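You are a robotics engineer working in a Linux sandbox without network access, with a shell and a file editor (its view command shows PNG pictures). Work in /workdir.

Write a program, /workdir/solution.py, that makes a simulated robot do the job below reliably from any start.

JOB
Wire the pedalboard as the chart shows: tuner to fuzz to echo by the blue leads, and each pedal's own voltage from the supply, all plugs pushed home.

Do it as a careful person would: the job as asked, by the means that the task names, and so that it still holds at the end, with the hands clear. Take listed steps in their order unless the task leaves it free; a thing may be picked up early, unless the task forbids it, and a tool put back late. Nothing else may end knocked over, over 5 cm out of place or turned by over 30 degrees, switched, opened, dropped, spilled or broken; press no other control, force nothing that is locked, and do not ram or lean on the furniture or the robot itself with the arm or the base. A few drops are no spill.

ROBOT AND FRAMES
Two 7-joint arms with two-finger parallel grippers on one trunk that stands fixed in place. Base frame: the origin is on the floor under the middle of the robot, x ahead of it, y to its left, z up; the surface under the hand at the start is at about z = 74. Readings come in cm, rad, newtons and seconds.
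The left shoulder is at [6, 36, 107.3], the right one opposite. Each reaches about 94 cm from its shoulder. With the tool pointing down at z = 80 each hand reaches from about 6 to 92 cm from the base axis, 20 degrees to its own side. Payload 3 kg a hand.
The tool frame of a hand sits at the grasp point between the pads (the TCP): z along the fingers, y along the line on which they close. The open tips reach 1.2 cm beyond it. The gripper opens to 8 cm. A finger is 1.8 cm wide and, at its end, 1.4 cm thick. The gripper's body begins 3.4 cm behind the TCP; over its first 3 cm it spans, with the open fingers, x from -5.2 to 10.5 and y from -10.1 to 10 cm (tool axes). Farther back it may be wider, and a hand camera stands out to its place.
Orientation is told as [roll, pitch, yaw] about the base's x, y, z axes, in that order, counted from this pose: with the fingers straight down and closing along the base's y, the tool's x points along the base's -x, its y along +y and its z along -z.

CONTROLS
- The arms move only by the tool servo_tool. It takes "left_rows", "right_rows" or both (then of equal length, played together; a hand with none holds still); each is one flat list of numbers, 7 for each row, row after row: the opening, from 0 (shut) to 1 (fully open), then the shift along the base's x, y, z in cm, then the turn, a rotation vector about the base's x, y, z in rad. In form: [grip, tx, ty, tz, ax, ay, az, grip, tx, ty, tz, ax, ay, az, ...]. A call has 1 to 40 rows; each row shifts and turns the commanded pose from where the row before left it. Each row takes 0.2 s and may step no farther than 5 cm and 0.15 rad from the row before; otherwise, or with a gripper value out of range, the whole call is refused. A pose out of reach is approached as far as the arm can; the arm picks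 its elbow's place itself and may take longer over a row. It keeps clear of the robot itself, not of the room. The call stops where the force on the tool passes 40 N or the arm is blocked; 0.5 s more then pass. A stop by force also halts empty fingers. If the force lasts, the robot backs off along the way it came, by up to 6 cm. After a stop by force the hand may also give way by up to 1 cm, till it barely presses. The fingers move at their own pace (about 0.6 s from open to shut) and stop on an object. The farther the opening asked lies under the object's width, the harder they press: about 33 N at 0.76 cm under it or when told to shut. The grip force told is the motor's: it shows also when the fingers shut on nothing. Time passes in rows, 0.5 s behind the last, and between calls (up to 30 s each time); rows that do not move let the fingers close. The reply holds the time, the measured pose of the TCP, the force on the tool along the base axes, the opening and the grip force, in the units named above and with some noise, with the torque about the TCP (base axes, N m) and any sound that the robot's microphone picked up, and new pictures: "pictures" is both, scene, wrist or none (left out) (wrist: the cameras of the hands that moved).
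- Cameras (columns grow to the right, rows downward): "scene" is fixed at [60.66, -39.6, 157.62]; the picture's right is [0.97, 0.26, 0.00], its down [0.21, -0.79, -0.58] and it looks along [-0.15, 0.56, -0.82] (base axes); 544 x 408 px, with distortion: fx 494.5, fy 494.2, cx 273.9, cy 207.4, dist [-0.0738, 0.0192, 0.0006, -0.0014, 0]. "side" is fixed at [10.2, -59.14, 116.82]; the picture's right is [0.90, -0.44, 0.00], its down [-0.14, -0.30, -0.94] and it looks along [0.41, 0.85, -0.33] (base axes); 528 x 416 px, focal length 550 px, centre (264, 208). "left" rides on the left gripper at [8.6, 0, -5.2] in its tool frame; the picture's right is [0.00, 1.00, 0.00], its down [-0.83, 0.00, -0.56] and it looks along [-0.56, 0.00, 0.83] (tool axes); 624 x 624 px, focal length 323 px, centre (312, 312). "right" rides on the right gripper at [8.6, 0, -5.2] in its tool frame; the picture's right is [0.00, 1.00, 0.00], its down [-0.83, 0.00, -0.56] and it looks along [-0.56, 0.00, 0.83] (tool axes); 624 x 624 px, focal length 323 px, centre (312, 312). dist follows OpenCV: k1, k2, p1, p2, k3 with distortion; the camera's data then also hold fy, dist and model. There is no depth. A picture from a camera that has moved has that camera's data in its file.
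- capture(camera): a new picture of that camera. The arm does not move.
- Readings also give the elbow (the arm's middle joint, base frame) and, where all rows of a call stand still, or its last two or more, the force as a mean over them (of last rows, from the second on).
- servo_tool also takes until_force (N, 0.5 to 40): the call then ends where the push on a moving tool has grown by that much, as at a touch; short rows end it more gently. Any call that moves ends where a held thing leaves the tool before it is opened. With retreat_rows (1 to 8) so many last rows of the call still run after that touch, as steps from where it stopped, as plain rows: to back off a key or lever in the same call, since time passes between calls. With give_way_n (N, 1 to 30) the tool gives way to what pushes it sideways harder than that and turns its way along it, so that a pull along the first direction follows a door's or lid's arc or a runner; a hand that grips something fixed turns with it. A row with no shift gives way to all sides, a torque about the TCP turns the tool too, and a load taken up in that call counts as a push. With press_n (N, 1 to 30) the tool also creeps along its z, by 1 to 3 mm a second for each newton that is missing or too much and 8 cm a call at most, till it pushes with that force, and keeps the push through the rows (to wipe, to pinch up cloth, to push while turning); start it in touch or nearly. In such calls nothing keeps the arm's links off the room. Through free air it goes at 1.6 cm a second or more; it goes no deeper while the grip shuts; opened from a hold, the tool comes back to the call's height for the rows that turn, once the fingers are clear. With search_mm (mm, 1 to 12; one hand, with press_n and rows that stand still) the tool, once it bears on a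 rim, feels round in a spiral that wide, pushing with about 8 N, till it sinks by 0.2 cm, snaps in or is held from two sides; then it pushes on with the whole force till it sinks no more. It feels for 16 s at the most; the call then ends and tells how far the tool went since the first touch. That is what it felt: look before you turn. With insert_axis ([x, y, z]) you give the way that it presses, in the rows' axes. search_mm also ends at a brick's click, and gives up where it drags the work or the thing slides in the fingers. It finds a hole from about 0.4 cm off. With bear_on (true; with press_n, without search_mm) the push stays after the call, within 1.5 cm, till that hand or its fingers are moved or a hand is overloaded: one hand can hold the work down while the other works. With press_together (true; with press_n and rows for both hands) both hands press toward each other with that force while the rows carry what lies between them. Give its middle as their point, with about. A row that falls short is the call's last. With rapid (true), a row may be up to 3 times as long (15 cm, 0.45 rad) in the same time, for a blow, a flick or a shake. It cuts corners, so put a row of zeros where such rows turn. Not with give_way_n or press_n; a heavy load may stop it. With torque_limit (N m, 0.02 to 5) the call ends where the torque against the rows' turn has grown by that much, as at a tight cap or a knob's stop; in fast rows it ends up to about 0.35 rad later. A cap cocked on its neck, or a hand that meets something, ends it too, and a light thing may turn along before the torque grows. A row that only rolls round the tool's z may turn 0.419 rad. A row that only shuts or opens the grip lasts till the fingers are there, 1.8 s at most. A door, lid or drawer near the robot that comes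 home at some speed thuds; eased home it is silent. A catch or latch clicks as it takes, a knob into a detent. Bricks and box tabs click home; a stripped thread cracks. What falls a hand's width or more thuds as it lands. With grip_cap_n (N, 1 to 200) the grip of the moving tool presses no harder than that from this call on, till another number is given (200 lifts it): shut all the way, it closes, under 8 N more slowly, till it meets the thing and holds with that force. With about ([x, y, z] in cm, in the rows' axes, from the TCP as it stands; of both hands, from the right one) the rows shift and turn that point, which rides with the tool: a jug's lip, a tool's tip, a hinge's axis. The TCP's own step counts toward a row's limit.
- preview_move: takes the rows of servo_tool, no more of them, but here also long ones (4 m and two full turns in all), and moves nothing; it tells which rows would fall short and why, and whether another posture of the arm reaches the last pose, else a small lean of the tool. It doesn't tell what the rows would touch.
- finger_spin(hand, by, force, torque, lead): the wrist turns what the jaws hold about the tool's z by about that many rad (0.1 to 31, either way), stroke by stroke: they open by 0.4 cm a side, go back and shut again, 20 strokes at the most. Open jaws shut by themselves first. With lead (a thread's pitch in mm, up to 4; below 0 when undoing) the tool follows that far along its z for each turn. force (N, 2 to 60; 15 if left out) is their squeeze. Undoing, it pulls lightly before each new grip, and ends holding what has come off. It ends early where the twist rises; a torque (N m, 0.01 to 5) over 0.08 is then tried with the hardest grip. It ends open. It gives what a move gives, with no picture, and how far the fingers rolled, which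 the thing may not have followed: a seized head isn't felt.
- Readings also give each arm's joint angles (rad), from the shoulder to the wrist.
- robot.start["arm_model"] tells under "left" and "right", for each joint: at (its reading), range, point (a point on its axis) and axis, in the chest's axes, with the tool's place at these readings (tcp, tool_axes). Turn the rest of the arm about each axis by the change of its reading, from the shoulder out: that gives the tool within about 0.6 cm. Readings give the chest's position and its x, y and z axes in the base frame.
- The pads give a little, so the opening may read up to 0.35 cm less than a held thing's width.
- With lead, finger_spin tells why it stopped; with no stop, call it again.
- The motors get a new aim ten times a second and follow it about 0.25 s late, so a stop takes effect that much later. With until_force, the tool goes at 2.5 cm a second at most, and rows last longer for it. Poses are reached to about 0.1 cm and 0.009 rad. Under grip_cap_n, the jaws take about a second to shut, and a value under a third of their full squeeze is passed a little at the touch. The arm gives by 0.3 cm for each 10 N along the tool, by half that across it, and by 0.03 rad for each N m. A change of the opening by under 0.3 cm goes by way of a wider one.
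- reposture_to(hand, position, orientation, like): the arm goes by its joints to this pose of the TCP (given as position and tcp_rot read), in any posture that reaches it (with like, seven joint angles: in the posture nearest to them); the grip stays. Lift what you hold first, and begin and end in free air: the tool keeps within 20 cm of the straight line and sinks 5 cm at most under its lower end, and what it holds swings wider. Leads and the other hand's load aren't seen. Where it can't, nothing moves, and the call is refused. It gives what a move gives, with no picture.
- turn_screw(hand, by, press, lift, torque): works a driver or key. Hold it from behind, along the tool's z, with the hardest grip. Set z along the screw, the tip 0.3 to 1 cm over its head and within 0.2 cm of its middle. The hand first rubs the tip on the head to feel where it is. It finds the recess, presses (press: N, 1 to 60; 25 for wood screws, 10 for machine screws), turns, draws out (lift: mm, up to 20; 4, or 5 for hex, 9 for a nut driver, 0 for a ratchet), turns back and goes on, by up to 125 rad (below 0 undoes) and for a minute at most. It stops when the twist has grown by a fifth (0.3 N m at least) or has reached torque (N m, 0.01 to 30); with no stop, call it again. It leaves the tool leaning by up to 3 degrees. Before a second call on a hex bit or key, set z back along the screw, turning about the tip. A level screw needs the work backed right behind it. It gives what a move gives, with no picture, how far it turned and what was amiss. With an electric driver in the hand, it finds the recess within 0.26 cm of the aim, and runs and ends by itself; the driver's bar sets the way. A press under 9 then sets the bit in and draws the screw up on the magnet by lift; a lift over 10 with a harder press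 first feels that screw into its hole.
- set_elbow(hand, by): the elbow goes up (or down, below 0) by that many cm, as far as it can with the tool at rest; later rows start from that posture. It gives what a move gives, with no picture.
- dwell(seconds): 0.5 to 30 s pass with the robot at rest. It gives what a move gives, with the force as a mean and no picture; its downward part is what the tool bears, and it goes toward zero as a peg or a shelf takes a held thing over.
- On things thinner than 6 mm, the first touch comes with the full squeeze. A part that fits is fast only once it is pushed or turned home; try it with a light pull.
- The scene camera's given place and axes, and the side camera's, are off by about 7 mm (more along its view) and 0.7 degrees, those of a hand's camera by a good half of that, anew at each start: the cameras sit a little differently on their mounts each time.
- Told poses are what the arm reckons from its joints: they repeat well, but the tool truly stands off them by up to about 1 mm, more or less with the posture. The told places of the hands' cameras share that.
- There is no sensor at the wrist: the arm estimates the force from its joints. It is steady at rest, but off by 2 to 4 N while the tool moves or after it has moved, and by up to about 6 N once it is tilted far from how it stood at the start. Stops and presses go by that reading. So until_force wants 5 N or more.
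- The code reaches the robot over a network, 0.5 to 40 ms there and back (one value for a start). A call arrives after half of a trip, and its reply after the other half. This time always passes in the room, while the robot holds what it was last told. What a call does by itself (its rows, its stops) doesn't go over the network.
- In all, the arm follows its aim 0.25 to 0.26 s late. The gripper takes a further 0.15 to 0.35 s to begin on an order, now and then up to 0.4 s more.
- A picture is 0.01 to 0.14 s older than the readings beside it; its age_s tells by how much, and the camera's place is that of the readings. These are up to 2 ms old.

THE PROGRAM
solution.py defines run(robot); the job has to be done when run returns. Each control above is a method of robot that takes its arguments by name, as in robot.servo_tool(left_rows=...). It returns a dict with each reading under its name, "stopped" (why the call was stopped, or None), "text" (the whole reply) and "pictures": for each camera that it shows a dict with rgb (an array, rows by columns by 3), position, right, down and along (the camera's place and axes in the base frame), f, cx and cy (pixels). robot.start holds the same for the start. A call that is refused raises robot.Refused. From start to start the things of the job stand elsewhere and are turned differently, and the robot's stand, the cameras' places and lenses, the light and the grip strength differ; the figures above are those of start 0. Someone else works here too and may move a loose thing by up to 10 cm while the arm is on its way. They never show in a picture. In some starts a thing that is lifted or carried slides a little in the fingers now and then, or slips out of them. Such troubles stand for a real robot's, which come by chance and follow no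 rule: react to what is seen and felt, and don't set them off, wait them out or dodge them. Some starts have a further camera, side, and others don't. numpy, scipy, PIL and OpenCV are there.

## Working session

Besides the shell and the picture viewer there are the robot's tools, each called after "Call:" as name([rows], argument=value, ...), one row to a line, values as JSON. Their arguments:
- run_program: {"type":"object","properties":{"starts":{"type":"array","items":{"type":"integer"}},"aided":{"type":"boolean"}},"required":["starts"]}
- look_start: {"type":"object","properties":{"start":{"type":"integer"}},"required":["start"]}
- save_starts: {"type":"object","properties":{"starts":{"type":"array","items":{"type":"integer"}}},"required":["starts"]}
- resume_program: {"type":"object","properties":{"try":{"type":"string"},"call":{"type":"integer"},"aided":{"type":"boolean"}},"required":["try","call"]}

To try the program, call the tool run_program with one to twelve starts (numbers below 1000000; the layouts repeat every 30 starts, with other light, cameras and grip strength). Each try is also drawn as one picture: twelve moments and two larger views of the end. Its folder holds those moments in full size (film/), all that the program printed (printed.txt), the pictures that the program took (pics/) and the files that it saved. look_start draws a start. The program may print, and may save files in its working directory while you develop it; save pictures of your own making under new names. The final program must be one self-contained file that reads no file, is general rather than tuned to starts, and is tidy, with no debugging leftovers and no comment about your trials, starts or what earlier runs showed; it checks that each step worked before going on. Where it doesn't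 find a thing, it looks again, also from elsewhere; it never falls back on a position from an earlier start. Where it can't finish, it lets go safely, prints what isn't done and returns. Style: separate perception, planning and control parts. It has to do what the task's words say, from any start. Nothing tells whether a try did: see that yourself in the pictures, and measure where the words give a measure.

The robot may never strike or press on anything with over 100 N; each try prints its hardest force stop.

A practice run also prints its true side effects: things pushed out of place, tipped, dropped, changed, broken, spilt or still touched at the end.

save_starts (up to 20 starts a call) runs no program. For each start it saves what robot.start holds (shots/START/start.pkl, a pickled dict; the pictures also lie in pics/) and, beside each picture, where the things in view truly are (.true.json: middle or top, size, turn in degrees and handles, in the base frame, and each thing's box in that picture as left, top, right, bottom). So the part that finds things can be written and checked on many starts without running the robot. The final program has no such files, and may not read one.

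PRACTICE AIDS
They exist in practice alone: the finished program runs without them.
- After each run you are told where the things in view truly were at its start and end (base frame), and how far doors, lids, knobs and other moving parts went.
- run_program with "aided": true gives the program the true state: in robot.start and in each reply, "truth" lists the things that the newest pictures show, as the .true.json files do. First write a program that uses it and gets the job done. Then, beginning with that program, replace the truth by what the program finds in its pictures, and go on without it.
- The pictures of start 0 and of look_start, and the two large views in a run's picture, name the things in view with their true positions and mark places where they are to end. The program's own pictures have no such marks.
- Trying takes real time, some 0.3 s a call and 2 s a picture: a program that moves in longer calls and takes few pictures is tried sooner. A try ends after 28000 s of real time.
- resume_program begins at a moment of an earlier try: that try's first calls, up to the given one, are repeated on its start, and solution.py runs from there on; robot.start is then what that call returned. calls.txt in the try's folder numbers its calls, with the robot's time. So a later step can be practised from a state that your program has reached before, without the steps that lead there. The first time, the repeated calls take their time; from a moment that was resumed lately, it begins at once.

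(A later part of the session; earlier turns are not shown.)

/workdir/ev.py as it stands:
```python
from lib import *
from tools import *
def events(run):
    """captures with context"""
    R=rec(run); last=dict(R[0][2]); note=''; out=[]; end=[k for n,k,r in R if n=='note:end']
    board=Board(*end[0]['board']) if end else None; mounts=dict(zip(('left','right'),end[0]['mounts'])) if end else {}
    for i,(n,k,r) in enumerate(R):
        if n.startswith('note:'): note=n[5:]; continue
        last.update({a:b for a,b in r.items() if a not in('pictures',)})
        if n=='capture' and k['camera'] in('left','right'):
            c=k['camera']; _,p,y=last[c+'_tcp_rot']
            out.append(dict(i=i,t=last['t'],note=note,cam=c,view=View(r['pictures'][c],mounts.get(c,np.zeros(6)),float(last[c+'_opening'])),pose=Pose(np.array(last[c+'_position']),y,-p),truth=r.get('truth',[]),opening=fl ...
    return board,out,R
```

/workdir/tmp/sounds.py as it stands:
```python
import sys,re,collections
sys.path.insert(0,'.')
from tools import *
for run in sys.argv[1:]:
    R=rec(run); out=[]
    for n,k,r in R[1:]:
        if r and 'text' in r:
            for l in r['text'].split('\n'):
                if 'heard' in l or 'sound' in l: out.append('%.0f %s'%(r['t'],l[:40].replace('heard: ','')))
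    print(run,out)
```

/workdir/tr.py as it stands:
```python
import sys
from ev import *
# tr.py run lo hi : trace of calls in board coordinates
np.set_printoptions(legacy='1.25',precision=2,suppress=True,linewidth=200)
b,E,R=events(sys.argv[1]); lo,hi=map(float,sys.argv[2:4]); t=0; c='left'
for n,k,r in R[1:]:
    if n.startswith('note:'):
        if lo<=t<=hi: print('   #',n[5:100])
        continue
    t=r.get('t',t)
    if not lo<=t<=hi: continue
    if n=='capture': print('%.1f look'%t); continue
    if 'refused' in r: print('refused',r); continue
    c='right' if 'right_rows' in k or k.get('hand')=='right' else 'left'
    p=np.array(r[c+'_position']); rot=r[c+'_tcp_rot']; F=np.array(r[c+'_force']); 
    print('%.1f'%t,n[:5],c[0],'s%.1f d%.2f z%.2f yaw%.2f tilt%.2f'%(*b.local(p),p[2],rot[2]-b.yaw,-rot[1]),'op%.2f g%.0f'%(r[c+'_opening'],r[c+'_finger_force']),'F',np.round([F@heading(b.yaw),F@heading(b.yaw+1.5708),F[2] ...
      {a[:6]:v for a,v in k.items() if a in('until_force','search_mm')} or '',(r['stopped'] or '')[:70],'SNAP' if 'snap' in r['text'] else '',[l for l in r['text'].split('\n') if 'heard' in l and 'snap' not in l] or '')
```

Call:
run_program(starts=[1,3,5], aided=true)

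```text
start 1: the program ran to its end; ended at 548 s after 253 calls; force stops 0; side effects: none; picture: runs/017_start1/film.png
truly, at the start (base frame, cm): blue patch lead middle [49.8, 21.6, 74.3]; patch plug middle [48.3, 33.0, 74.7], turned -3.0 degrees; patch plug middle [52.5, 32.8, 74.7], turned -3.0 degrees; blue patch lead middle [66.4, 14.3, 74.4]; patch plug middle [66.4, 2.8, 74.7], turned 170.0 degrees; patch plug middle [62.3, 3.5, 74.7], turned 168.0 degrees; black power lead middle [64.3, 16.1, 74.4]; power plug middle [61.1, 26.3, 74.5], turned 6.0 degrees; power plug middle [65.8, 26.4, 74.6], turned 6.0 degrees; black power lead middle [57.0, 1.2, 74.3]; power plug middle [64.1, -6.4, 74.5], turned -148.0 degrees; power plug middle [60.6, -8.6, 74.5], turned -148.0 degrees; door lever middle [33.9, 55.1, 102.1], turned to -0.0 degrees (shut 0.0, open 40.0); small valve middle [63.4, -18.4, 78.2], turned -30.0 degrees; rectifier valve middle [69.2, -18.4, 79.4], turned -65.0 degrees; fuse middle [57.5, -18.4, 76.0], turned -90.0 degrees
truly, at the end (base frame, cm): blue patch lead middle [59.7, 28.5, 76.8]; patch plug middle [70.7, 32.5, 77.8], turned -91.0 degrees; patch plug middle [70.6, 27.3, 77.8], turned -91.0 degrees; blue patch lead middle [59.7, 12.6, 76.0]; patch plug middle [70.4, 20.1, 77.8], turned -91.0 degrees; patch plug middle [70.1, 4.9, 77.8], turned -92.0 degrees; black power lead middle [60.6, 31.5, 76.0]; power plug middle [69.9, 29.3, 75.4], turned -102.0 degrees; power plug middle [67.7, 24.6, 74.8], turned -106.0 degrees; black power lead middle [60.2, 9.6, 76.3]; power plug middle [69.7, 14.5, 77.8], turned -88.0 degrees; power plug middle [69.4, 1.3, 77.8], turned -89.0 degrees; small valve middle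 [63.4, -18.4, 78.2], turned -30.0 degrees; rectifier valve middle [69.2, -18.4, 79.4], turned -65.0 degrees; fuse middle [57.5, -18.4, 76.0], turned -90.0 degrees; pedalboard middle [77.1, 16.8, 77.9], turned -91.0 degrees
truly, parts that move: door lever turns from 0 (shut) to 40 (open) degrees: -0 at the start, -0 to -0 on the way, -0 at the end
18 Drawing a lead into the open left
50 black>a better place left
89 blue>echo in left
138 blue>fuzz out left
164 black>supply 9 V left
215 black>fuzz 9 V left
243 blue>tuner out left
284   hold [-1.68  0.05  0.4   0.01  0.58]
295 blue>fuzz in left
313   hold [-2.52  0.08  0.47  0.07  0.31]
318   push False 2.25 -2.11
322   hold [-2.39  0.09  0.68  0.16  0.3 ]
342   push False 2.21 -1.92
346   hold [-2.52  0.06  0.54  0.09  0.3 ]
372   push False -2.1 -2.09
375 Trouble: the plug does not go into fuzz in
382 blue>fuzz in left
409 black>a better place left
452 black>supply 18 V left
498 black>echo 18 V left
532   seats [-0.41 -0.33   inf -0.3  -0.12   inf -0.15  0.05]
539 Trouble: the plug has come out of supply 9 V
540 Trouble: the plug has come out of fuzz 9 V
548 Drawing a lead into the open left
real 1870 cpu 75 {'reposture_to': 1, 'servo_tool': 1680, 'capture': 112} 6

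start 3: the program ran to its end; ended at 304 s after 153 calls; force stops 0; side effects: none; picture: runs/017_start3/film.png
truly, at the start (base frame, cm): blue patch lead middle [49.5, 21.2, 74.3]; patch plug middle [48.7, 32.8, 74.7], turned -7.0 degrees; patch plug middle [52.9, 32.3, 74.7], turned -7.0 degrees; blue patch lead middle [56.0, 6.8, 74.8]; patch plug middle [62.7, -2.7, 74.7], turned 42.0 degrees; patch plug middle [59.8, -2.8, 74.8], turned 11.0 degrees; black power lead middle [61.1, 16.2, 74.4]; power plug middle [57.5, 25.5, 74.6], turned 8.0 degrees; power plug middle [61.3, 27.0, 74.5], turned 8.0 degrees; black power lead middle [57.1, 8.0, 74.4]; power plug middle [54.6, -2.0, 74.5], turned 158.0 degrees; power plug middle [50.9, -0.6, 74.5], turned 156.0 degrees; door lever middle [33.9, 60.1, 102.1], turned to -0.0 degrees (shut 0.0, open 40.0); fuse middle [57.5, -13.4, 76.0], turned -90.0 degrees; pilot bulb middle [57.5, -18.6, 76.5], turned -90.0 degrees; small valve middle [63.4, -13.4, 78.2], turned -30.0 degrees
truly, at the end (base frame, cm): blue patch lead middle [57.9, 33.1, 76.1]; patch plug middle [68.9, 36.4, 77.8], turned -88.0 degrees; patch plug middle [69.2, 31.2, 77.8], turned -88.0 degrees; blue patch lead middle [63.0, 1.8, 75.2]; patch plug middle [71.8, -5.6, 74.7], turned 59.0 degrees; patch plug middle [69.1, -6.7, 74.7], turned 25.0 degrees; black power lead middle [59.3, 21.0, 76.0]; power plug middle [68.7, 27.6, 77.8], turned -87.0 degrees; power plug middle [69.2, 14.4, 77.9], turned -89.0 degrees; black power lead middle [59.1, 14.8, 74.3]; power plug middle [62.6, 3.5, 74.5], turned -172.0 degrees; power plug middle [52.7, 6.1, 74.6], turned 165.0 degrees; pedalboard middle [76.3, 21.1, 77.9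], turned -88.0 degrees; wiring chart middle [91.4, 8.2, 87.7], turned -87.0 degrees; pilot bulb middle [57.5, -18.6, 76.5], turned -90.0 degrees; small valve middle [63.4, -18.6, 78.2], turned -70.0 degrees
truly, parts that move: door lever turns from 0 (shut) to 40 (open) degrees: -0 at the start, -0 to -0 on the way, -0 at the end
18 blue>fuzz in left
66 blue>tuner out left
92 black>fuzz 9 V left
143 black>supply 9 V left
166   push False -0.37 -1.56
176   push False -0.42 -1.76
193   push False -0.5 -1.71
194 Trouble: the plug does not go into supply 9 V
204 black>supply 9 V left
235 blue>fuzz out left
240 Trouble: there is no room for the fingers
248 Drawing a lead into the open left
259 Trouble: something is in the way of the fingers
268 blue>fuzz out left
275 Trouble: there is no room for the fingers
284 Drawing a lead into the open left
304 Drawing a lead into the open left
real 830 cpu 44 {'reposture_to': 16, 'servo_tool': 681, 'capture': 85} 4

start 5: the program ran to its end; ended at 581 s after 285 calls; force stops 0; side effects: pb patch0 is still touched; picture: runs/017_start5/film.png
truly, at the start (base frame, cm): blue patch lead middle [55.4, 23.1, 74.6]; patch plug middle [54.5, 34.5, 74.7], turned -5.0 degrees; patch plug middle [57.4, 34.3, 74.7], turned -2.0 degrees; blue patch lead middle [65.2, 15.4, 74.3]; patch plug middle [66.6, 4.0, 74.7], turned 176.0 degrees; patch plug middle [62.4, 4.3, 74.7], turned 176.0 degrees; black power lead middle [65.2, 30.1, 74.3]; power plug middle [62.4, 40.2, 74.5], turned 4.0 degrees; power plug middle [66.6, 40.5, 74.5], turned 4.0 degrees; black power lead middle [57.5, 19.4, 74.3]; power plug middle [58.8, 9.0, 74.5], turned 173.0 degrees; power plug middle [53.1, 9.5, 74.5], turned 170.0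 degrees; door lever middle [38.9, 60.1, 102.1], turned to -0.0 degrees (shut 0.0, open 40.0); fuse middle [62.5, -13.4, 76.0], turned -90.0 degrees; pilot bulb middle [62.5, -18.6, 76.5], turned -90.0 degrees; door middle [10.0, 60.1, 99.9], turned to 0.0 degrees (shut 0.0, open 100.0)
truly, at the end (base frame, cm): blue patch lead middle [66.2, 12.0, 82.3]; patch plug middle [68.4, 21.8, 78.1], turned -73.0 degrees; patch plug middle [69.6, 16.8, 78.1], turned -75.0 degrees; blue patch lead middle [62.8, -0.2, 76.1]; patch plug middle [71.3, 9.8, 78.0], turned -76.0 degrees; patch plug middle [74.8, -4.9, 78.0], turned -77.0 degrees; black power lead middle [62.5, 6.9, 77.9]; power plug middle [69.7, 13.3, 78.1], turned -78.0 degrees; power plug middle [72.9, 0.4, 78.0], turned -77.0 degrees; black power lead middle [64.1, -4.3, 76.0]; power plug middle [72.0, 4.2, 78.0], turned -75.0 degrees; power plug middle [75.0, -8.6, 78.0], turned -77.0 degrees; pedalboard middle [78.6, 8.3, 78.0], turned -76.0 degrees; small valve middle [68.6, -16.9, 78.2], turned -30.0 degrees; rectifier valve middle [74.5, -16.6, 79.4], turned -66.0 degrees; fuse middle [62.8, -16.7, 76.0], turned -85.0 degrees
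truly, parts that move: door lever turns from 0 (shut) to 40 (open) degrees: -0 at the start, -0 to -0 on the way, -0 at the end; door turns from 0 (shut) to 100 (open) degrees: 0 at the start, 0 to 0 on the way, 0 at the end
21 blue>echo in left
54   hold [-2.14  0.    1.27  0.25  0.4 ]
59   push False 1.32 -1.72
63   hold [-2.15  0.    1.32  0.25  0.39]
76 blue>fuzz out left
89   hold [-1.48 -0.02  0.45  0.07  0.58]
100 black>supply 9 V left
156 black>fuzz 9 V left
182 Drawing a lead into the open left
205 Drawing a lead into the open left
229 black>supply 18 V left
280 black>echo 18 V left
307 blue>fuzz in left
357 blue>tuner out left
394   seats [-0.17 -0.17  0.09 -0.16 -0.07   inf -0.04 -0.05]
401 Trouble: the plug has come out of supply 9 V
403 black>supply 9 V left
411 Trouble: something is in the way of the fingers
415 black>supply 9 V left
418 Trouble: there is no room for the fingers
420 Laying the lead in fuzz 9 V again left
460 black>supply 9 V left
506 black>fuzz 9 V left
531   push False -0.33 -1.59
549   push False -0.64 -1.71
576   seats [-0.35 -0.28 -0.19 -0.17 -0.09 -0.13   inf   inf]
580 Trouble: the plug has come out of echo 18 V
real 1927 cpu 67 {'reposture_to': 9, 'servo_tool': 1714, 'capture': 136} 7
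```

```bash
cd /workdir; cat tmp/lay2.py; python tmp/lay2.py 017_start1
```

```text
import sys; sys.path.insert(0,'/workdir')
from ev import *
ims=[]
for run in sys.argv[1:]:
    b,E,R=events(run); last=0
    for e in E:
        if e['pose'].position[2]>100 and e['t']>25 and abs(b.local(e['pose'].position)[0])<2 and e['t']-last>9:
            last=e['t']
            S,O=np.meshgrid(np.arange(36,-38,-0.125),np.arange(-4,28,0.125))
            im=e['view'].sample(e['view'].rgb,b.point(S,O,74.6))
            im=np.uint8(255*(im/255)**0.8)
            for s in range(-30,31,10):
                for d in (0,10,20): cv2.circle(im,(int((36-s)*8),int((d+4)*8)),2,(255,255,255),-1)
            cv2.putText(im,run[4:]+' t%.0f'%e['t'],(5,20),0,0.7,(255,255,0),2); ims.append(im)
sheet(ims,4,'tmp/a.png',0.85)
```

View /workdir/tmp/a.png

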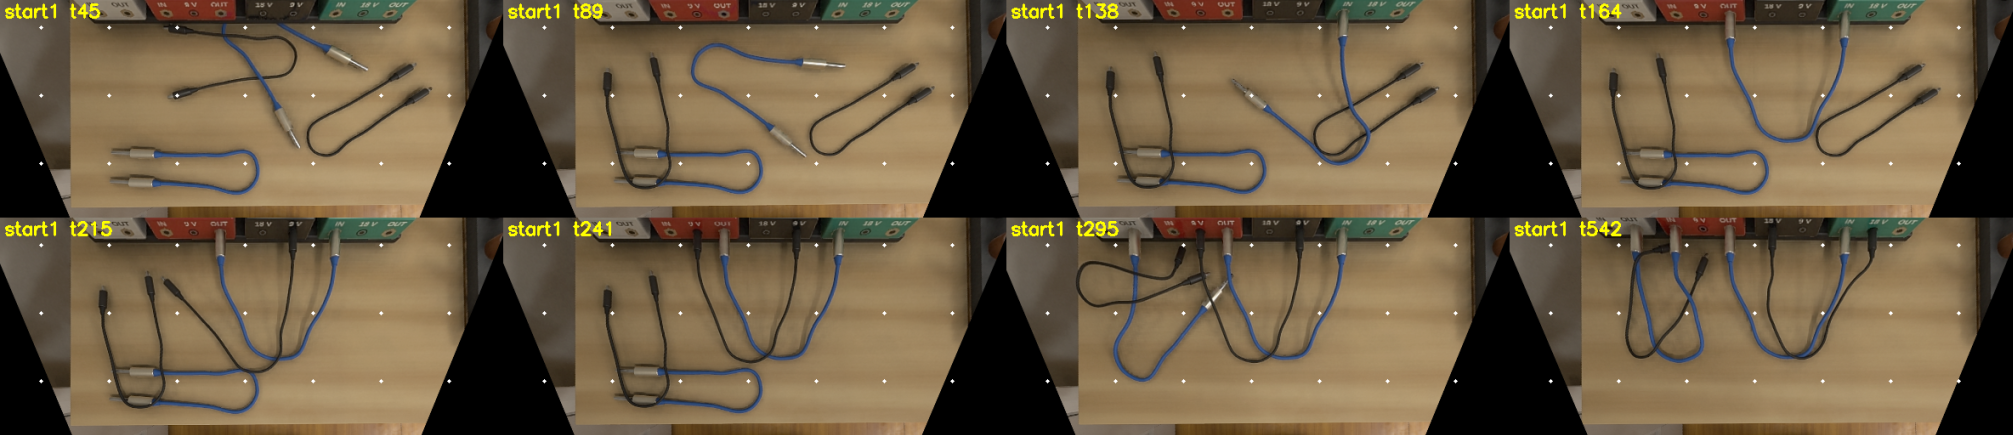

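```bash
cd /workdir && python tmp/sounds.py 017_start1 017_start3 017_start5; python v.py 017_start1:300-500 scale=0.5 cols=6
```

```text
017_start1 ['133 snap', '159 snap', '211 snap', '237 snap', '290 snap', '382 pop', '405 snap', '436 pop', '493 snap', '519 snap']
017_start3 ['61 snap', '87 snap', '139 snap', '226 snap']
017_start5 ['72 snap', '96 snap', '152 snap', '178 snap', '199 pop', '275 snap', '302 snap', '353 snap', '382 snap', '429 pop', '502 snap', '565 snap']
```

View /workdir/tmp/a.png

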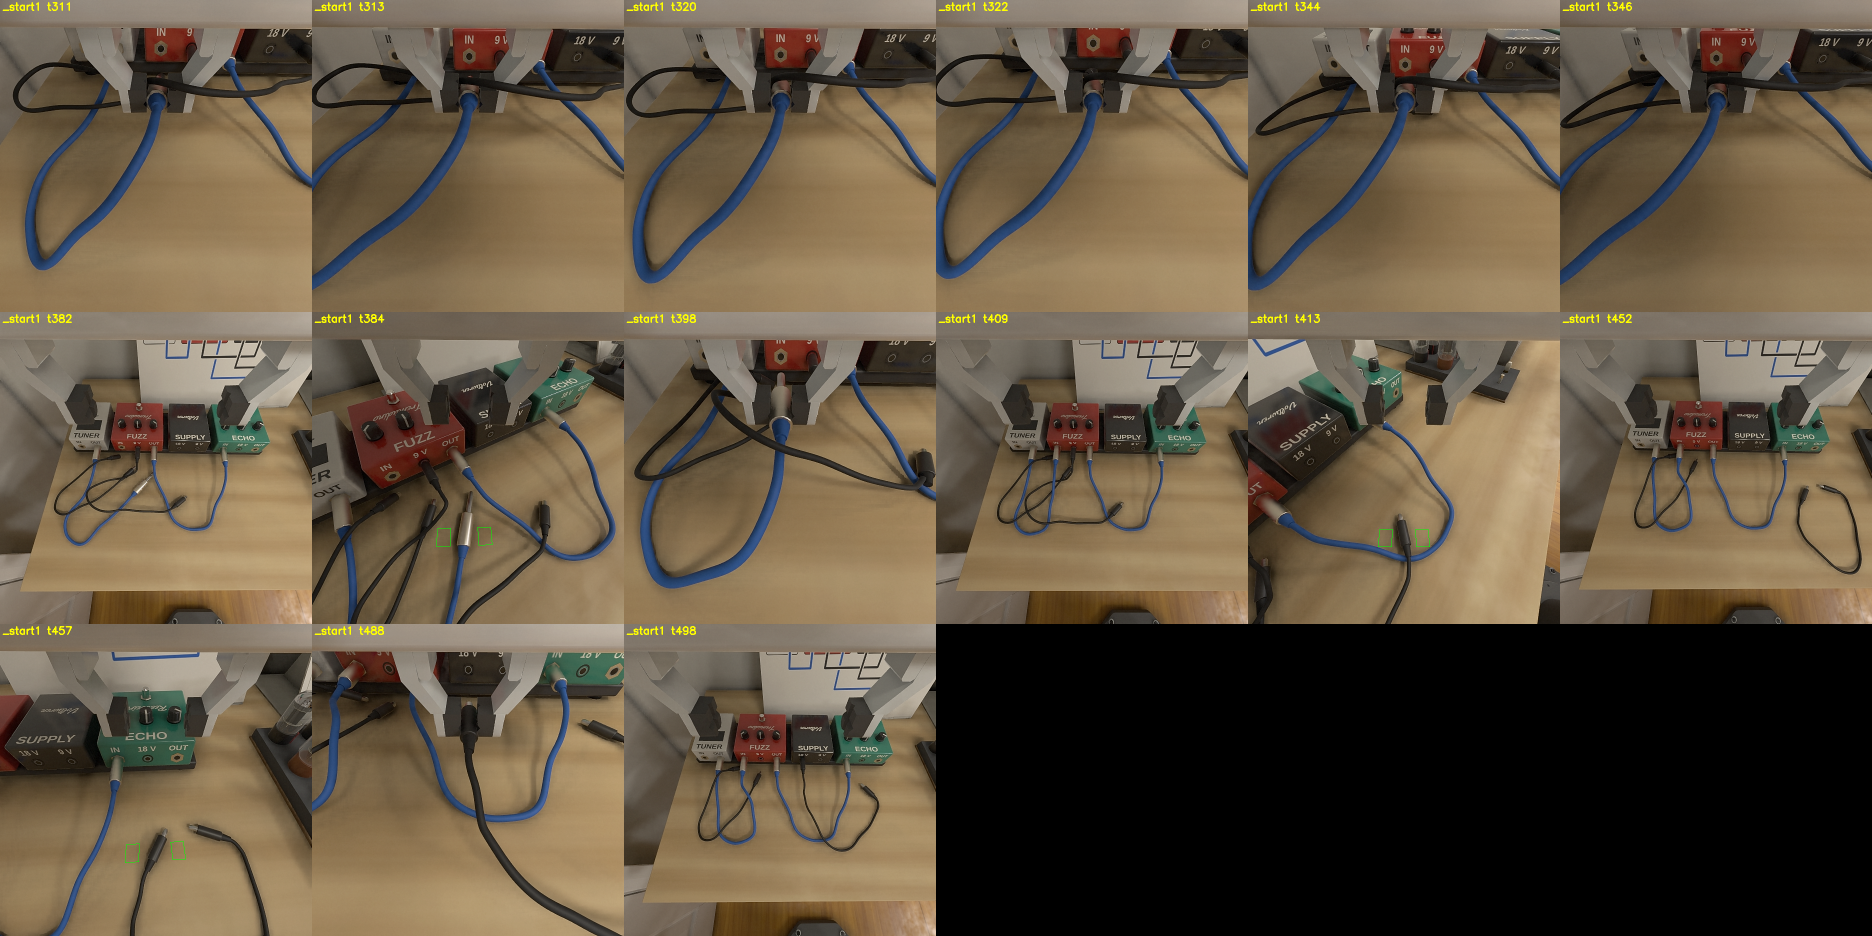

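```bash
cd /workdir && python tmp/lay2.py 017_start3 017_start5
```

```text
(no output)
```

View /workdir/tmp/a.png

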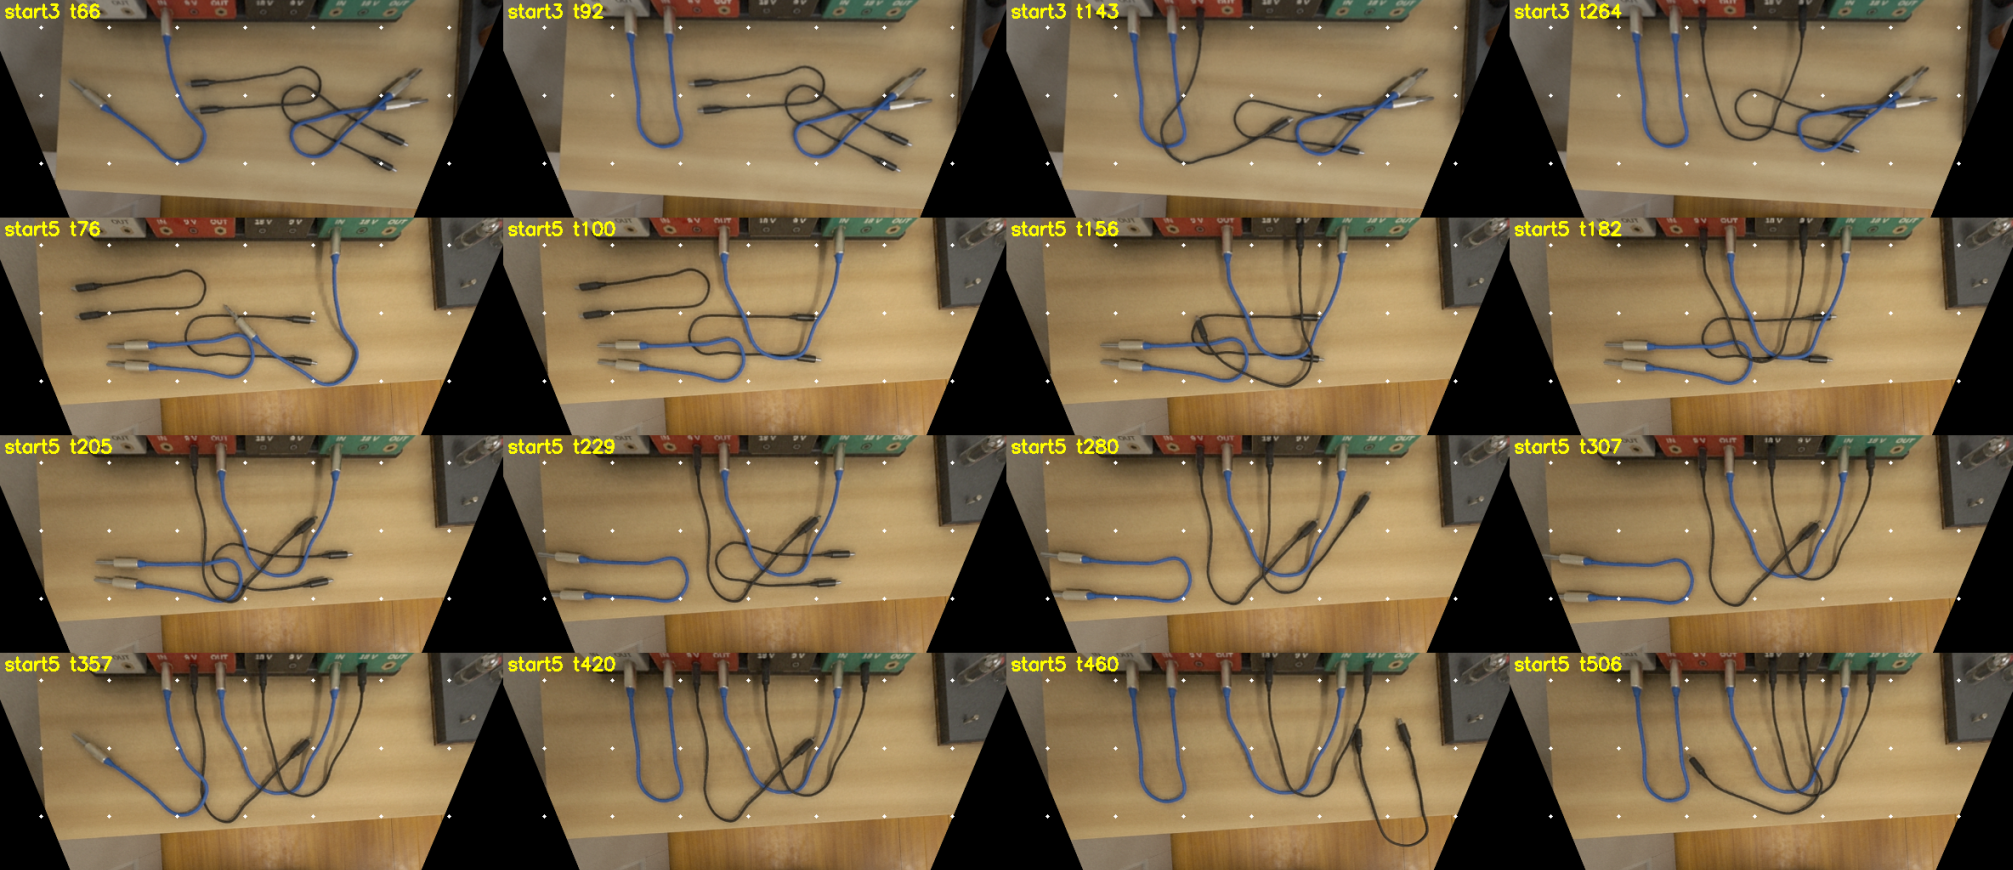

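```bash
cd /workdir && python tr.py 017_start5 505 582 | cut -c1-150; python v.py 017_start5:510-582 scale=0.5 cols=6
```

```text
506.1 servo l s-0.8 d11.94 z101.04 yaw-0.00 tilt-0.14 op7.99 g0 F [2 0 3]    
506.1 look
   # Taking a black plug to fuzz 9 V with the left hand.
509.4 servo l s12.9 d12.43 z86.98 yaw1.41 tilt-0.01 op4.20 g0 F [1 1 3]    
509.4 look
511.0 servo l s8.1 d13.19 z80.02 yaw1.37 tilt-0.00 op4.20 g0 F [2 2 3]    
514.5 servo l s8.2 d13.19 z75.72 yaw1.37 tilt0.00 op4.20 g0 F [1 0 4] {'until_': 8.0} stopped in row 15 (left hand): the force on the tool changed by 
515.2 servo l s8.2 d13.19 z75.74 yaw1.37 tilt0.00 op4.20 g0 F [2 0 2]    
516.6 servo l s8.2 d13.23 z75.73 yaw1.37 tilt0.00 op0.94 g40 F [2 0 0]    
521.7 servo l s8.3 d13.22 z86.97 yaw1.37 tilt0.00 op0.94 g40 F [0 1 0] {'until_': 9.0}   
524.2 servo l s6.7 d12.48 z86.94 yaw0.00 tilt-0.00 op0.94 g40 F [-1  2  2]    
525.6 servo l s6.8 d12.49 z80.37 yaw-0.00 tilt-0.00 op0.94 g40 F [0 0 5]    
525.6 look
528.1 servo l s6.9 d4.36 z79.35 yaw-0.00 tilt-0.02 op0.94 g40 F [1 0 4]    
530.9 servo l s6.8 d2.11 z79.12 yaw-0.01 tilt-0.01 op0.94 g40 F [ 5  0 -2] {'until_': 15.0} stopped in row 11 (left hand): the force on the tool chang
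   #   push False -0.33 -1.59
532.5 servo l s6.8 d4.56 z81.53 yaw0.00 tilt-0.02 op0.94 g40 F [1 1 1]    
534.0 servo l s6.8 d12.40 z80.29 yaw0.00 tilt-0.02 op0.94 g39 F [ 2 -1  1]    
534.0 look
536.5 servo l s6.9 d4.62 z79.31 yaw0.00 tilt0.04 op0.94 g40 F [-1  0  3]    
549.2 servo l s6.8 d2.01 z79.18 yaw0.03 tilt0.00 op0.94 g39 F [0 1 2] {'search': 4} stopped in row 5 (left hand): it sank and bears again, or is held 
   #   push False -0.64 -1.71
550.8 servo l s6.9 d4.51 z81.25 yaw0.00 tilt0.04 op0.94 g40 F [0 0 0]    
552.3 servo l s6.8 d12.52 z80.25 yaw0.00 tilt0.04 op0.94 g40 F [1 1 3]    
552.3 look
555.0 servo l s6.9 d4.54 z79.31 yaw-0.00 tilt0.09 op0.94 g40 F [0 1 4]    
565.2 servo l s6.9 d1.95 z78.98 yaw-0.01 tilt0.07 op0.94 g40 F [0 1 1] {'search': 4} stopped in row 5 (left hand): it sank and bears again, or is held
   #   push True -0.7 -1.64
566.3 servo l s6.9 d1.98 z79.00 yaw-0.01 tilt0.07 op1.81 g0 F [-2  1  3]    
567.7 servo l s6.9 d1.93 z86.88 yaw-0.00 tilt0.07 op1.83 g0 F [-2  1 -2]    
568.8 servo l s15.4 d3.55 z87.08 yaw-0.01 tilt0.25 op7.97 g0 F [-1 -2 -2]    
568.8 look
569.8 servo l s10.6 d3.42 z87.02 yaw0.01 tilt0.25 op7.99 g0 F [-1  2  0]    
569.8 look
570.6 servo l s6.8 d3.51 z87.01 yaw-0.00 tilt0.25 op7.99 g0 F [0 2 2]    
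570.6 look
572.1 servo l s3.3 d3.53 z87.00 yaw0.00 tilt0.25 op7.99 g0 F [-1  2  0]    
572.1 look
573.1 servo l s-2.0 d3.54 z86.64 yaw0.01 tilt0.24 op7.99 g0 F [-1 10 -2]    
573.1 look
573.9 servo l s-6.1 d3.51 z86.82 yaw0.00 tilt0.25 op7.99 g0 F [-2 15 -5]    
573.9 look
574.9 servo l s-12.0 d3.59 z86.86 yaw0.00 tilt0.25 op8.01 g0 F [-3 17 -8]    
574.9 look
575.7 servo l s-15.2 d3.52 z86.71 yaw0.01 tilt0.24 op8.01 g1 F [ -7  25 -11]    
575.7 look
   #   seats [-0.35 -0.28 -0.19 -0.17 -0.09 -0.13   inf   inf]
580.5 servo l s-15.4 d3.56 z86.69 yaw0.01 tilt0.24 op8.01 g0 F [ -7  27 -13]    
580.5 look
   # Trouble: the plug has come out of echo 18 V
   # end
```

View /workdir/tmp/a.png

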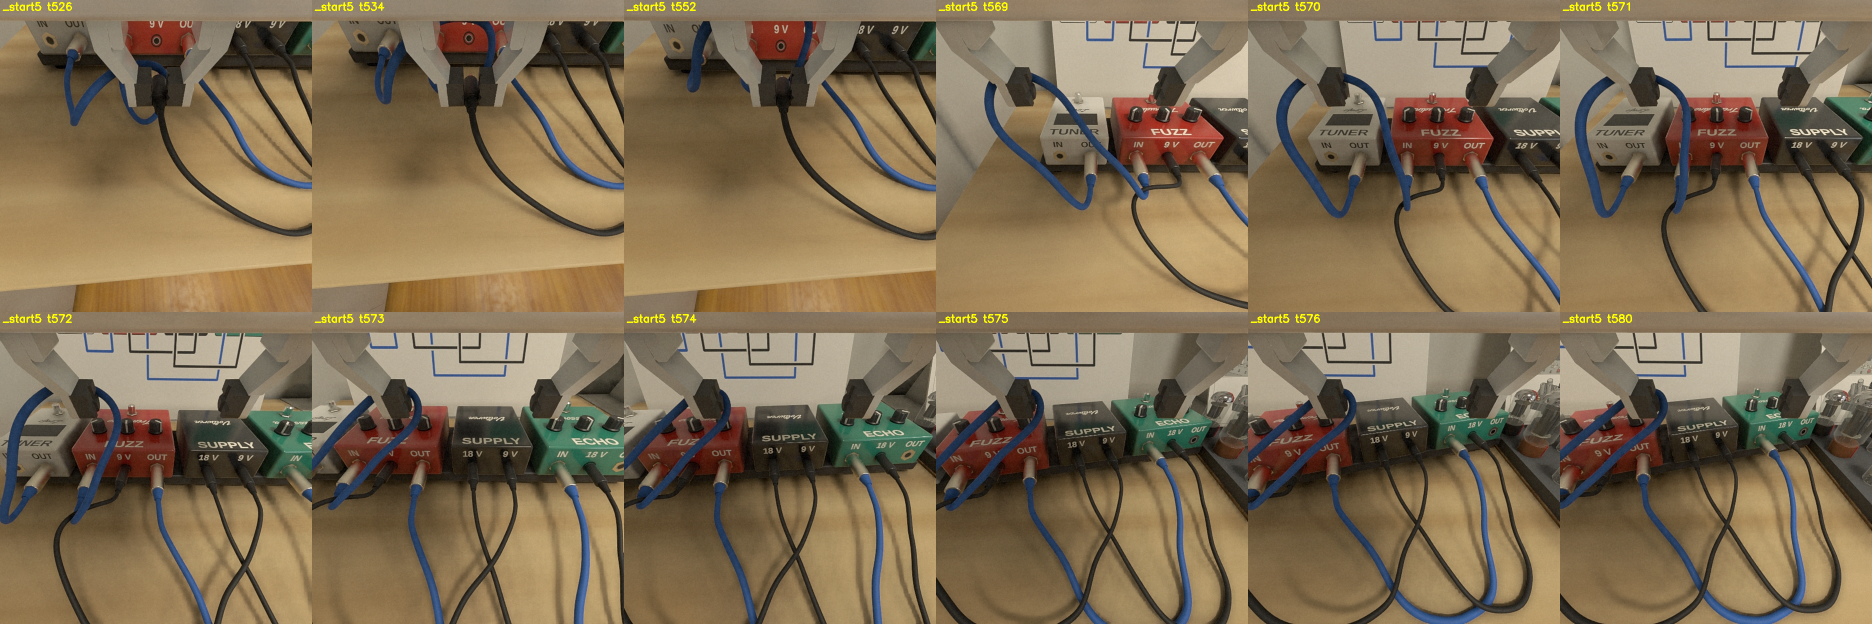

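```bash
cd /workdir && python tr.py 017_start3 145 230 | cut -c1-130; python v.py 017_start3:145-304 scale=0.5 cols=6
```

```text
145.8 servo l s-6.8 d11.01 z87.07 yaw-0.71 tilt-0.00 op3.01 g0 F [-1  0  0]    
145.8 look
147.4 servo l s-3.5 d14.78 z80.04 yaw-0.72 tilt-0.00 op3.01 g0 F [ 0 -1 -1]    
150.8 servo l s-3.6 d14.72 z75.60 yaw-0.72 tilt-0.00 op3.01 g0 F [ 0 -2  1] {'until_': 8.0} stopped in row 15 (left hand): the for
151.6 servo l s-3.7 d14.72 z75.61 yaw-0.72 tilt-0.00 op3.01 g0 F [ 0 -3  0]    
152.7 servo l s-3.7 d14.73 z75.63 yaw-0.72 tilt-0.00 op0.96 g22 F [ 0 -3 -1]    
157.8 servo l s-3.7 d14.76 z86.91 yaw-0.72 tilt-0.00 op0.96 g22 F [ 0 -2 -2] {'until_': 9.0}   
159.5 servo l s-6.4 d12.41 z87.05 yaw0.00 tilt-0.00 op0.96 g22 F [ 1 -2 -3]    
160.8 servo l s-6.4 d12.63 z80.30 yaw-0.00 tilt-0.00 op0.96 g22 F [ 0 -1 -2]    
160.8 look
163.4 servo l s-6.4 d4.23 z79.30 yaw0.00 tilt-0.05 op0.96 g22 F [ 0 -2  0]    
165.9 servo l s-6.4 d2.00 z79.04 yaw-0.00 tilt-0.06 op0.96 g22 F [ 1 -3 -3] {'until_': 15.0} stopped in row 10 (left hand): the fo
   #   push False -0.37 -1.56
167.5 servo l s-6.3 d4.45 z81.34 yaw-0.00 tilt-0.05 op0.96 g22 F [-2 -2 -1]    
169.0 servo l s-6.4 d12.49 z80.30 yaw-0.00 tilt-0.05 op0.96 g22 F [ 0 -3 -2]    
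169.0 look
171.5 servo l s-6.4 d4.53 z79.42 yaw0.01 tilt-0.02 op0.96 g22 F [ 0 -1 -2]    
175.8 servo l s-6.4 d2.18 z79.22 yaw0.00 tilt-0.04 op0.96 g22 F [-2 -2 -3] {'search': 4} stopped in row 5 (left hand): it sank and
   #   push False -0.42 -1.76
177.3 servo l s-6.3 d4.51 z81.37 yaw0.00 tilt-0.03 op0.96 g22 F [ 0 -1 -1]    
178.8 servo l s-6.4 d12.42 z80.29 yaw0.00 tilt-0.03 op0.96 g22 F [-1 -3  0]    
178.8 look
181.1 servo l s-6.4 d4.56 z79.32 yaw-0.00 tilt0.05 op0.96 g23 F [-1  0  0]    
192.7 servo l s-6.5 d2.15 z79.19 yaw0.02 tilt0.02 op0.96 g22 F [-2  0  0] {'search': 4} stopped in row 5 (left hand): it sank and 
   #   push False -0.5 -1.71
194.2 servo l s-6.5 d4.49 z81.32 yaw0.00 tilt0.04 op0.96 g22 F [ 0  0 -2]    
   # Trouble: the plug does not go into supply 9 V
196.4 servo l s-3.6 d14.80 z78.96 yaw-0.72 tilt-0.00 op0.96 g21 F [-2 -3 -2]    
198.9 servo l s-3.6 d14.69 z75.82 yaw-0.72 tilt-0.01 op0.96 g22 F [ 0 -1  0] {'until_': 7.0}   
200.3 servo l s-3.7 d14.68 z75.73 yaw-0.72 tilt-0.01 op1.86 g0 F [-1 -2 -2]    
202.0 servo l s-3.7 d14.68 z87.10 yaw-0.72 tilt-0.01 op1.86 g0 F [ 0 -1 -2]    
203.8 servo l s2.7 d12.00 z100.99 yaw0.00 tilt-0.15 op7.97 g0 F [-1 -1 -1]    
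203.8 look
   # Taking a black plug to supply 9 V with the left hand.
206.7 servo l s-8.2 d11.91 z86.99 yaw-1.04 tilt-0.00 op2.69 g0 F [-1 -1 -1]    
206.7 look
208.2 servo l s-3.3 d15.06 z79.96 yaw-1.24 tilt-0.00 op3.10 g0 F [-2 -1 -1]    
211.5 servo l s-3.3 d15.01 z75.54 yaw-1.24 tilt-0.00 op3.14 g1 F [-3  0  5] {'until_': 8.0}   
212.8 servo l s-3.4 d15.01 z75.55 yaw-1.25 tilt0.00 op0.99 g22 F [-4 -2  5]    
218.0 servo l s-3.3 d15.07 z86.91 yaw-1.24 tilt-0.00 op0.99 g22 F [ 0 -2 -1] {'until_': 9.0}   
220.3 servo l s-6.5 d12.51 z86.92 yaw-0.01 tilt0.00 op0.99 g22 F [-3  0 -2]    
221.6 servo l s-6.4 d12.52 z80.31 yaw0.01 tilt0.01 op0.99 g22 F [ 1 -2 -1]    
221.6 look
223.9 servo l s-6.4 d5.22 z78.70 yaw0.01 tilt0.09 op0.99 g22 F [ 0  1 -2]    
226.5 servo l s-6.4 d2.72 z78.62 yaw-0.01 tilt0.08 op0.99 g22 F [-13   0  -1] {'until_': 15.0}  SNAP 
   #   push True -0.6 -2.34
228.2 servo l s-6.4 d2.72 z78.62 yaw-0.01 tilt0.09 op1.86 g0 F [-1 -1  0]    
229.7 servo l s-6.3 d2.17 z87.23 yaw-0.01 tilt0.09 op1.86 g0 F [-1 -2 -2]    
```

View /workdir/tmp/a.png

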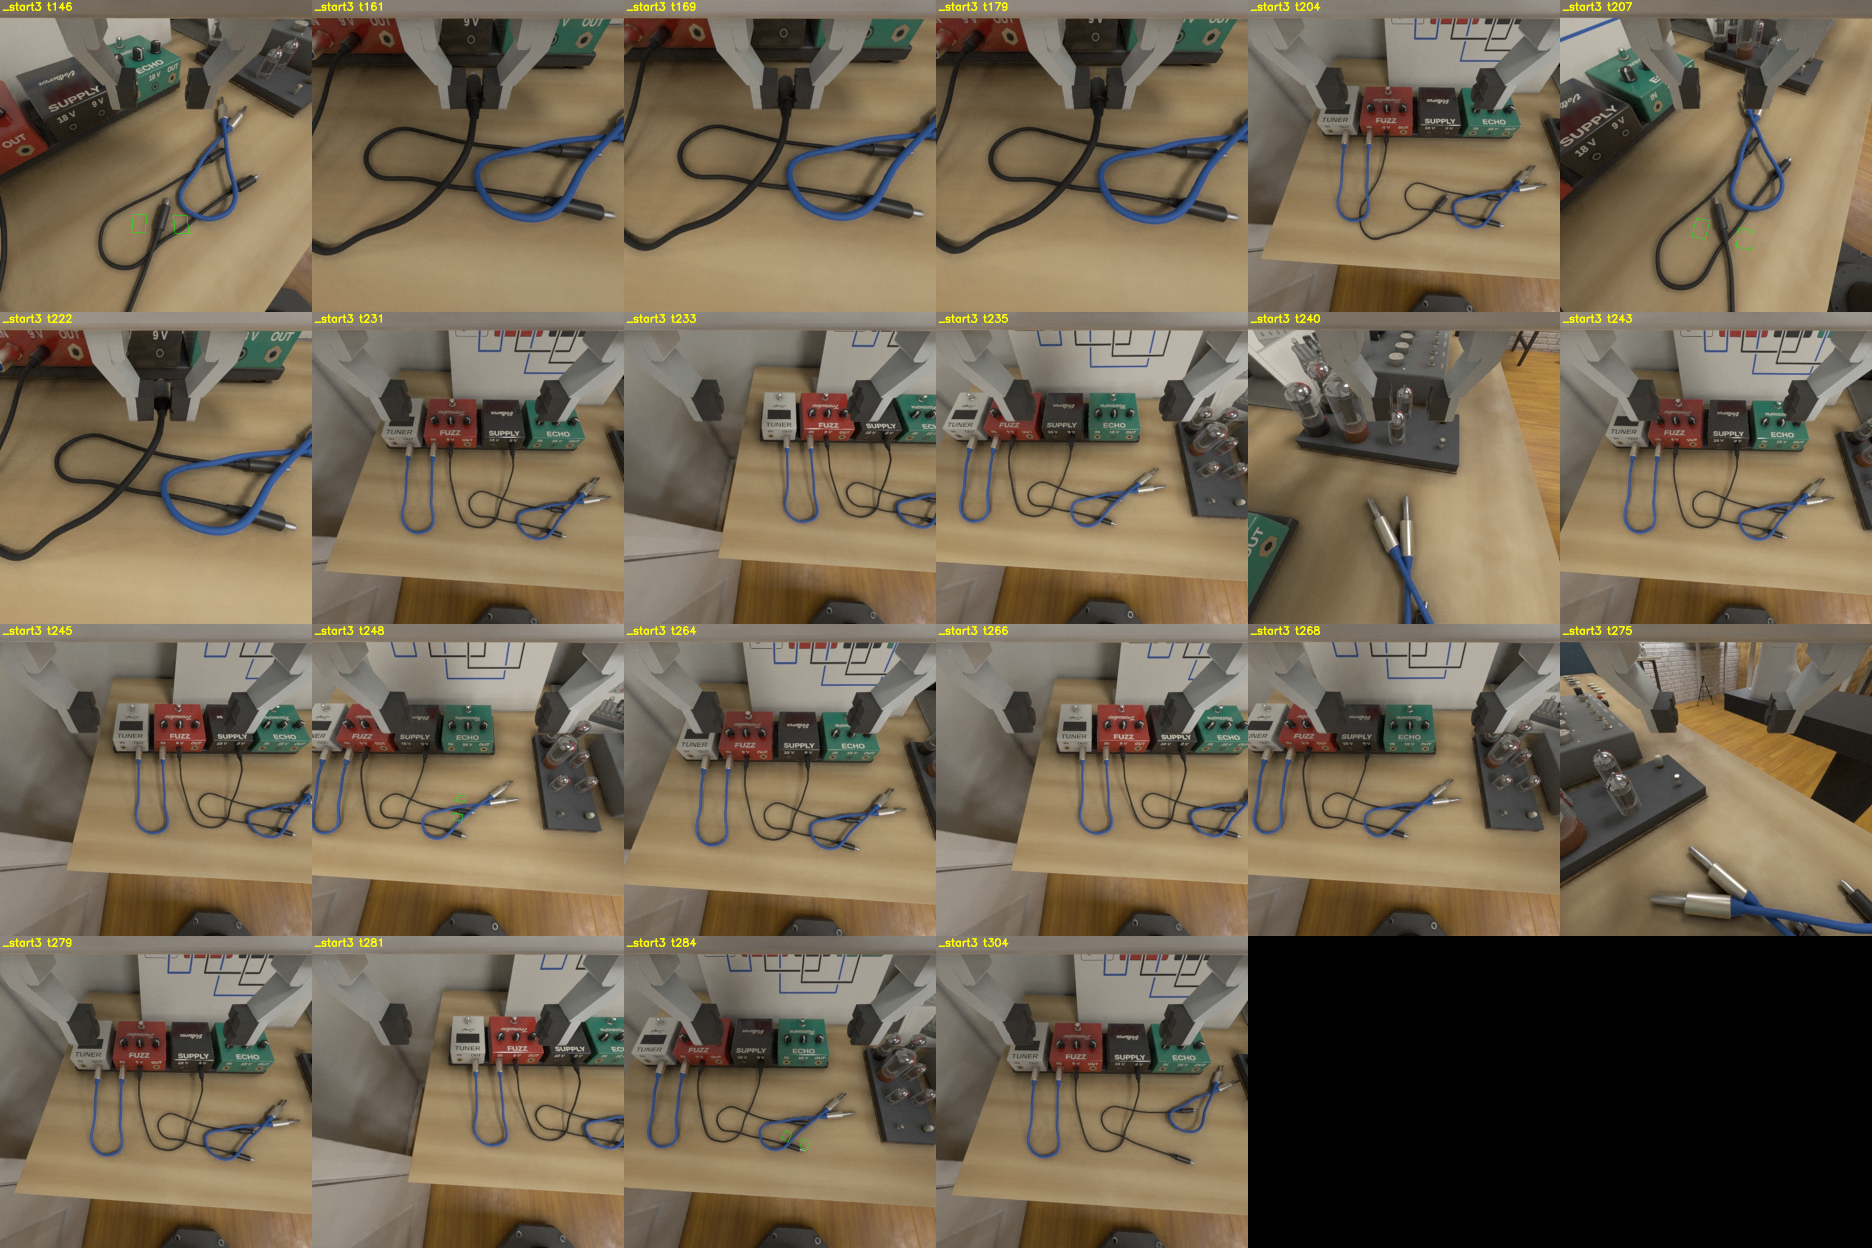

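```bash
cd /workdir && cat tmp/holds2.py; python rp.py 017_start3:235,240,268,275
```

```text
import sys; sys.path.insert(0,'/workdir')
from ev import *
import pickle,time
np.set_printoptions(legacy='1.25',precision=2,suppress=True,linewidth=200)
D=pickle.load(open('tmp/holds.pkl','rb')); errs={PATCH:[],POWER:[]}; t0=time.time(); ms=[]
for d in D:
    kind=PATCH if d['kind']=='blue' else POWER; P=Pose(*d['pose']); exp=Hold(kind,*d['exp'])
    h,m=measure_hold(View(d['picture'],d['end']),P,exp); err=h.middle-d['true']; dt=np.degrees(P.tilt-h.tilt)-(d['ttilt']-90)
    tip=-err[2]+kind.tip*np.radians(dt); errs[kind].append([*err,dt,tip]); ms.append(m)
    if len(sys.argv)>1 or abs(err).max()>0.3 or m<0.36: print(d['run'][1:3],d['run'][9:],'t%.0f'%d['t'],kind.name[:3],'true-exp',d['true']-exp.middle,'err',err,'dtilt %.0f tip %.2f'%(dt,tip),'m%.2f'%m)
for k in errs: print(k.name,len(errs[k]),np.mean(errs[k],0),np.std(errs[k],0))
print('time',(time.time()-t0)/len(D),np.mean(ms))
017_start3 235 ['supply 9 V', 'tuner out', 'fuzz in', 'fuzz 9 V']
   blue s-23.2 d10.9 y-1.43 q0.86 ['y-2.31 t0.26 o5.6 c5.4', 'y-2.31 t0.14 o5.6 c5.8', 'y-1.43 t0.00 o2.1 c5.8']
   blue s-23.2 d8.0 y-0.91 q0.81 ['y-0.74 t0.14 o3.0 c5.8', 'y-0.74 t0.26 o3.0 c5.9', 'y-0.56 t0.26 o3.4 c6.1']
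   black s-13.2 d17.3 y-1.84 q0.69 ['y-1.32 t0.00 o3.6 c1.0', 'y-1.14 t0.00 o4.2 c1.0', 'y-1.32 t0.00 o3.6 c1.1']
017_start3 240 ['tuner out', 'supply 9 V', 'fuzz 9 V', 'fuzz in']
   blue s-23.1 d8.2 y-0.91 q0.81 ['y-0.73 t0.14 o3.0 c6.8', 'y-0.73 t0.00 o3.0 c6.8', 'y-0.73 t0.26 o3.0 c7.0']
   blue s-23.2 d10.9 y-1.41 q0.70 ['y-1.41 t0.00 o2.1 c6.0', 'y-0.72 t0.00 o4.6 c6.4', 'y-1.41 t0.00 o2.1 c6.5']
017_start3 268 ['tuner out', 'supply 9 V', 'fuzz 9 V', 'fuzz in']
   blue s-23.2 d10.9 y-1.46 q0.83 ['y-2.33 t0.26 o5.6 c3.2', 'y-2.33 t0.14 o5.6 c3.4', 'y-2.33 t0.26 o5.6 c4.2']
   blue s-22.9 d8.0 y-0.87 q0.81 ['y-0.69 t0.00 o3.0 c5.5', 'y-0.69 t0.14 o3.0 c5.6', 'y-0.69 t0.26 o3.0 c5.7']
   black s-13.3 d17.5 y-1.83 q0.71 ['y-1.13 t0.00 o4.2 c1.3', 'y-1.13 t0.00 o4.2 c1.4', 'y-1.31 t0.00 o3.6 c1.4']
017_start3 275 ['tuner out', 'supply 9 V', 'fuzz 9 V', 'fuzz in']
   blue s-22.8 d8.3 y-0.86 q0.73 ['y-0.69 t0.00 o3.0 c2.5', 'y-0.69 t0.00 o3.0 c2.6', 'y-0.69 t0.14 o3.0 c2.9']
   blue s-23.2 d11.0 y-1.45 q0.63 ['y-2.32 t0.26 o5.6 c3.9', 'y-2.32 t0.14 o5.6 c4.0', 'y-2.32 t0.26 o5.6 c5.3']
   black s-24.9 d10.6 y-1.68 q0.51 ['y-1.85 t0.00 o2.7 c1.3', 'y-2.03 t0.14 o3.1 c1.3', 'y-2.03 t0.00 o3.1 c1.3']
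```

```bash
cd /workdir && cat tmp/holds.py
```

```text
import sys; sys.path.insert(0,'/workdir')
from ev import *
import pickle
out=[]
for run in sys.argv[1:]:
    b,E,R=events(run); tilt=0; kind=None; byi={e['i']:e for e in E}; z=0
    for i,(n,k,r) in enumerate(R[1:],1):
        if n.startswith(('note:Taking','note:Laying')): kind=PATCH if ('blue' in n or ('Laying' in n and ' V ' not in n)) else POWER; first=True
        if not r: continue
        if n=='servo_tool' and len(k.get('left_rows',[]))==7 and k['left_rows'][0]==0: gp=Pose(np.array(r['left_position']),r['left_tcp_rot'][2],-r['left_tcp_rot'][1])
        if i in byi and byi[i]['opening']<1.5 and byi[i]['pose'].position[2]<81:
            e=byi[i]; P=e['pose']
            tr=[x for x in e['truth'] if 'plug' in x['name'] and np.linalg.norm(x['centre']-P.position)<3]
            if not tr: print(run,e['t'],'no truth'); continue
            h=gp.position[2]-TABLE-kind.radius if gp.position[2]<77.5 else FINGER_REACH-kind.radius
            exp=Hold(kind,(-kind.hold*heading(gp.yaw)+h*np.tan(gp.tilt)*heading(gp.yaw)-h*UP)@gp.axes,gp.tilt)
            out.append(dict(run=run,t=e['t'],kind=kind.name,picture=e['view'].picture,mount=None,pose=(P.position,P.yaw,P.tilt),exp=(exp.middle,exp.tilt),true=(np.array(tr[0]['centre'])-P.position)@P.axes,ttilt=tr[0]['tilt'],first=first,end=[k for n,k,r in R if n=='note:end'][0]['mounts'][0])); first=False
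pickle.dump(out,open('tmp/holds.pkl','wb'))
```

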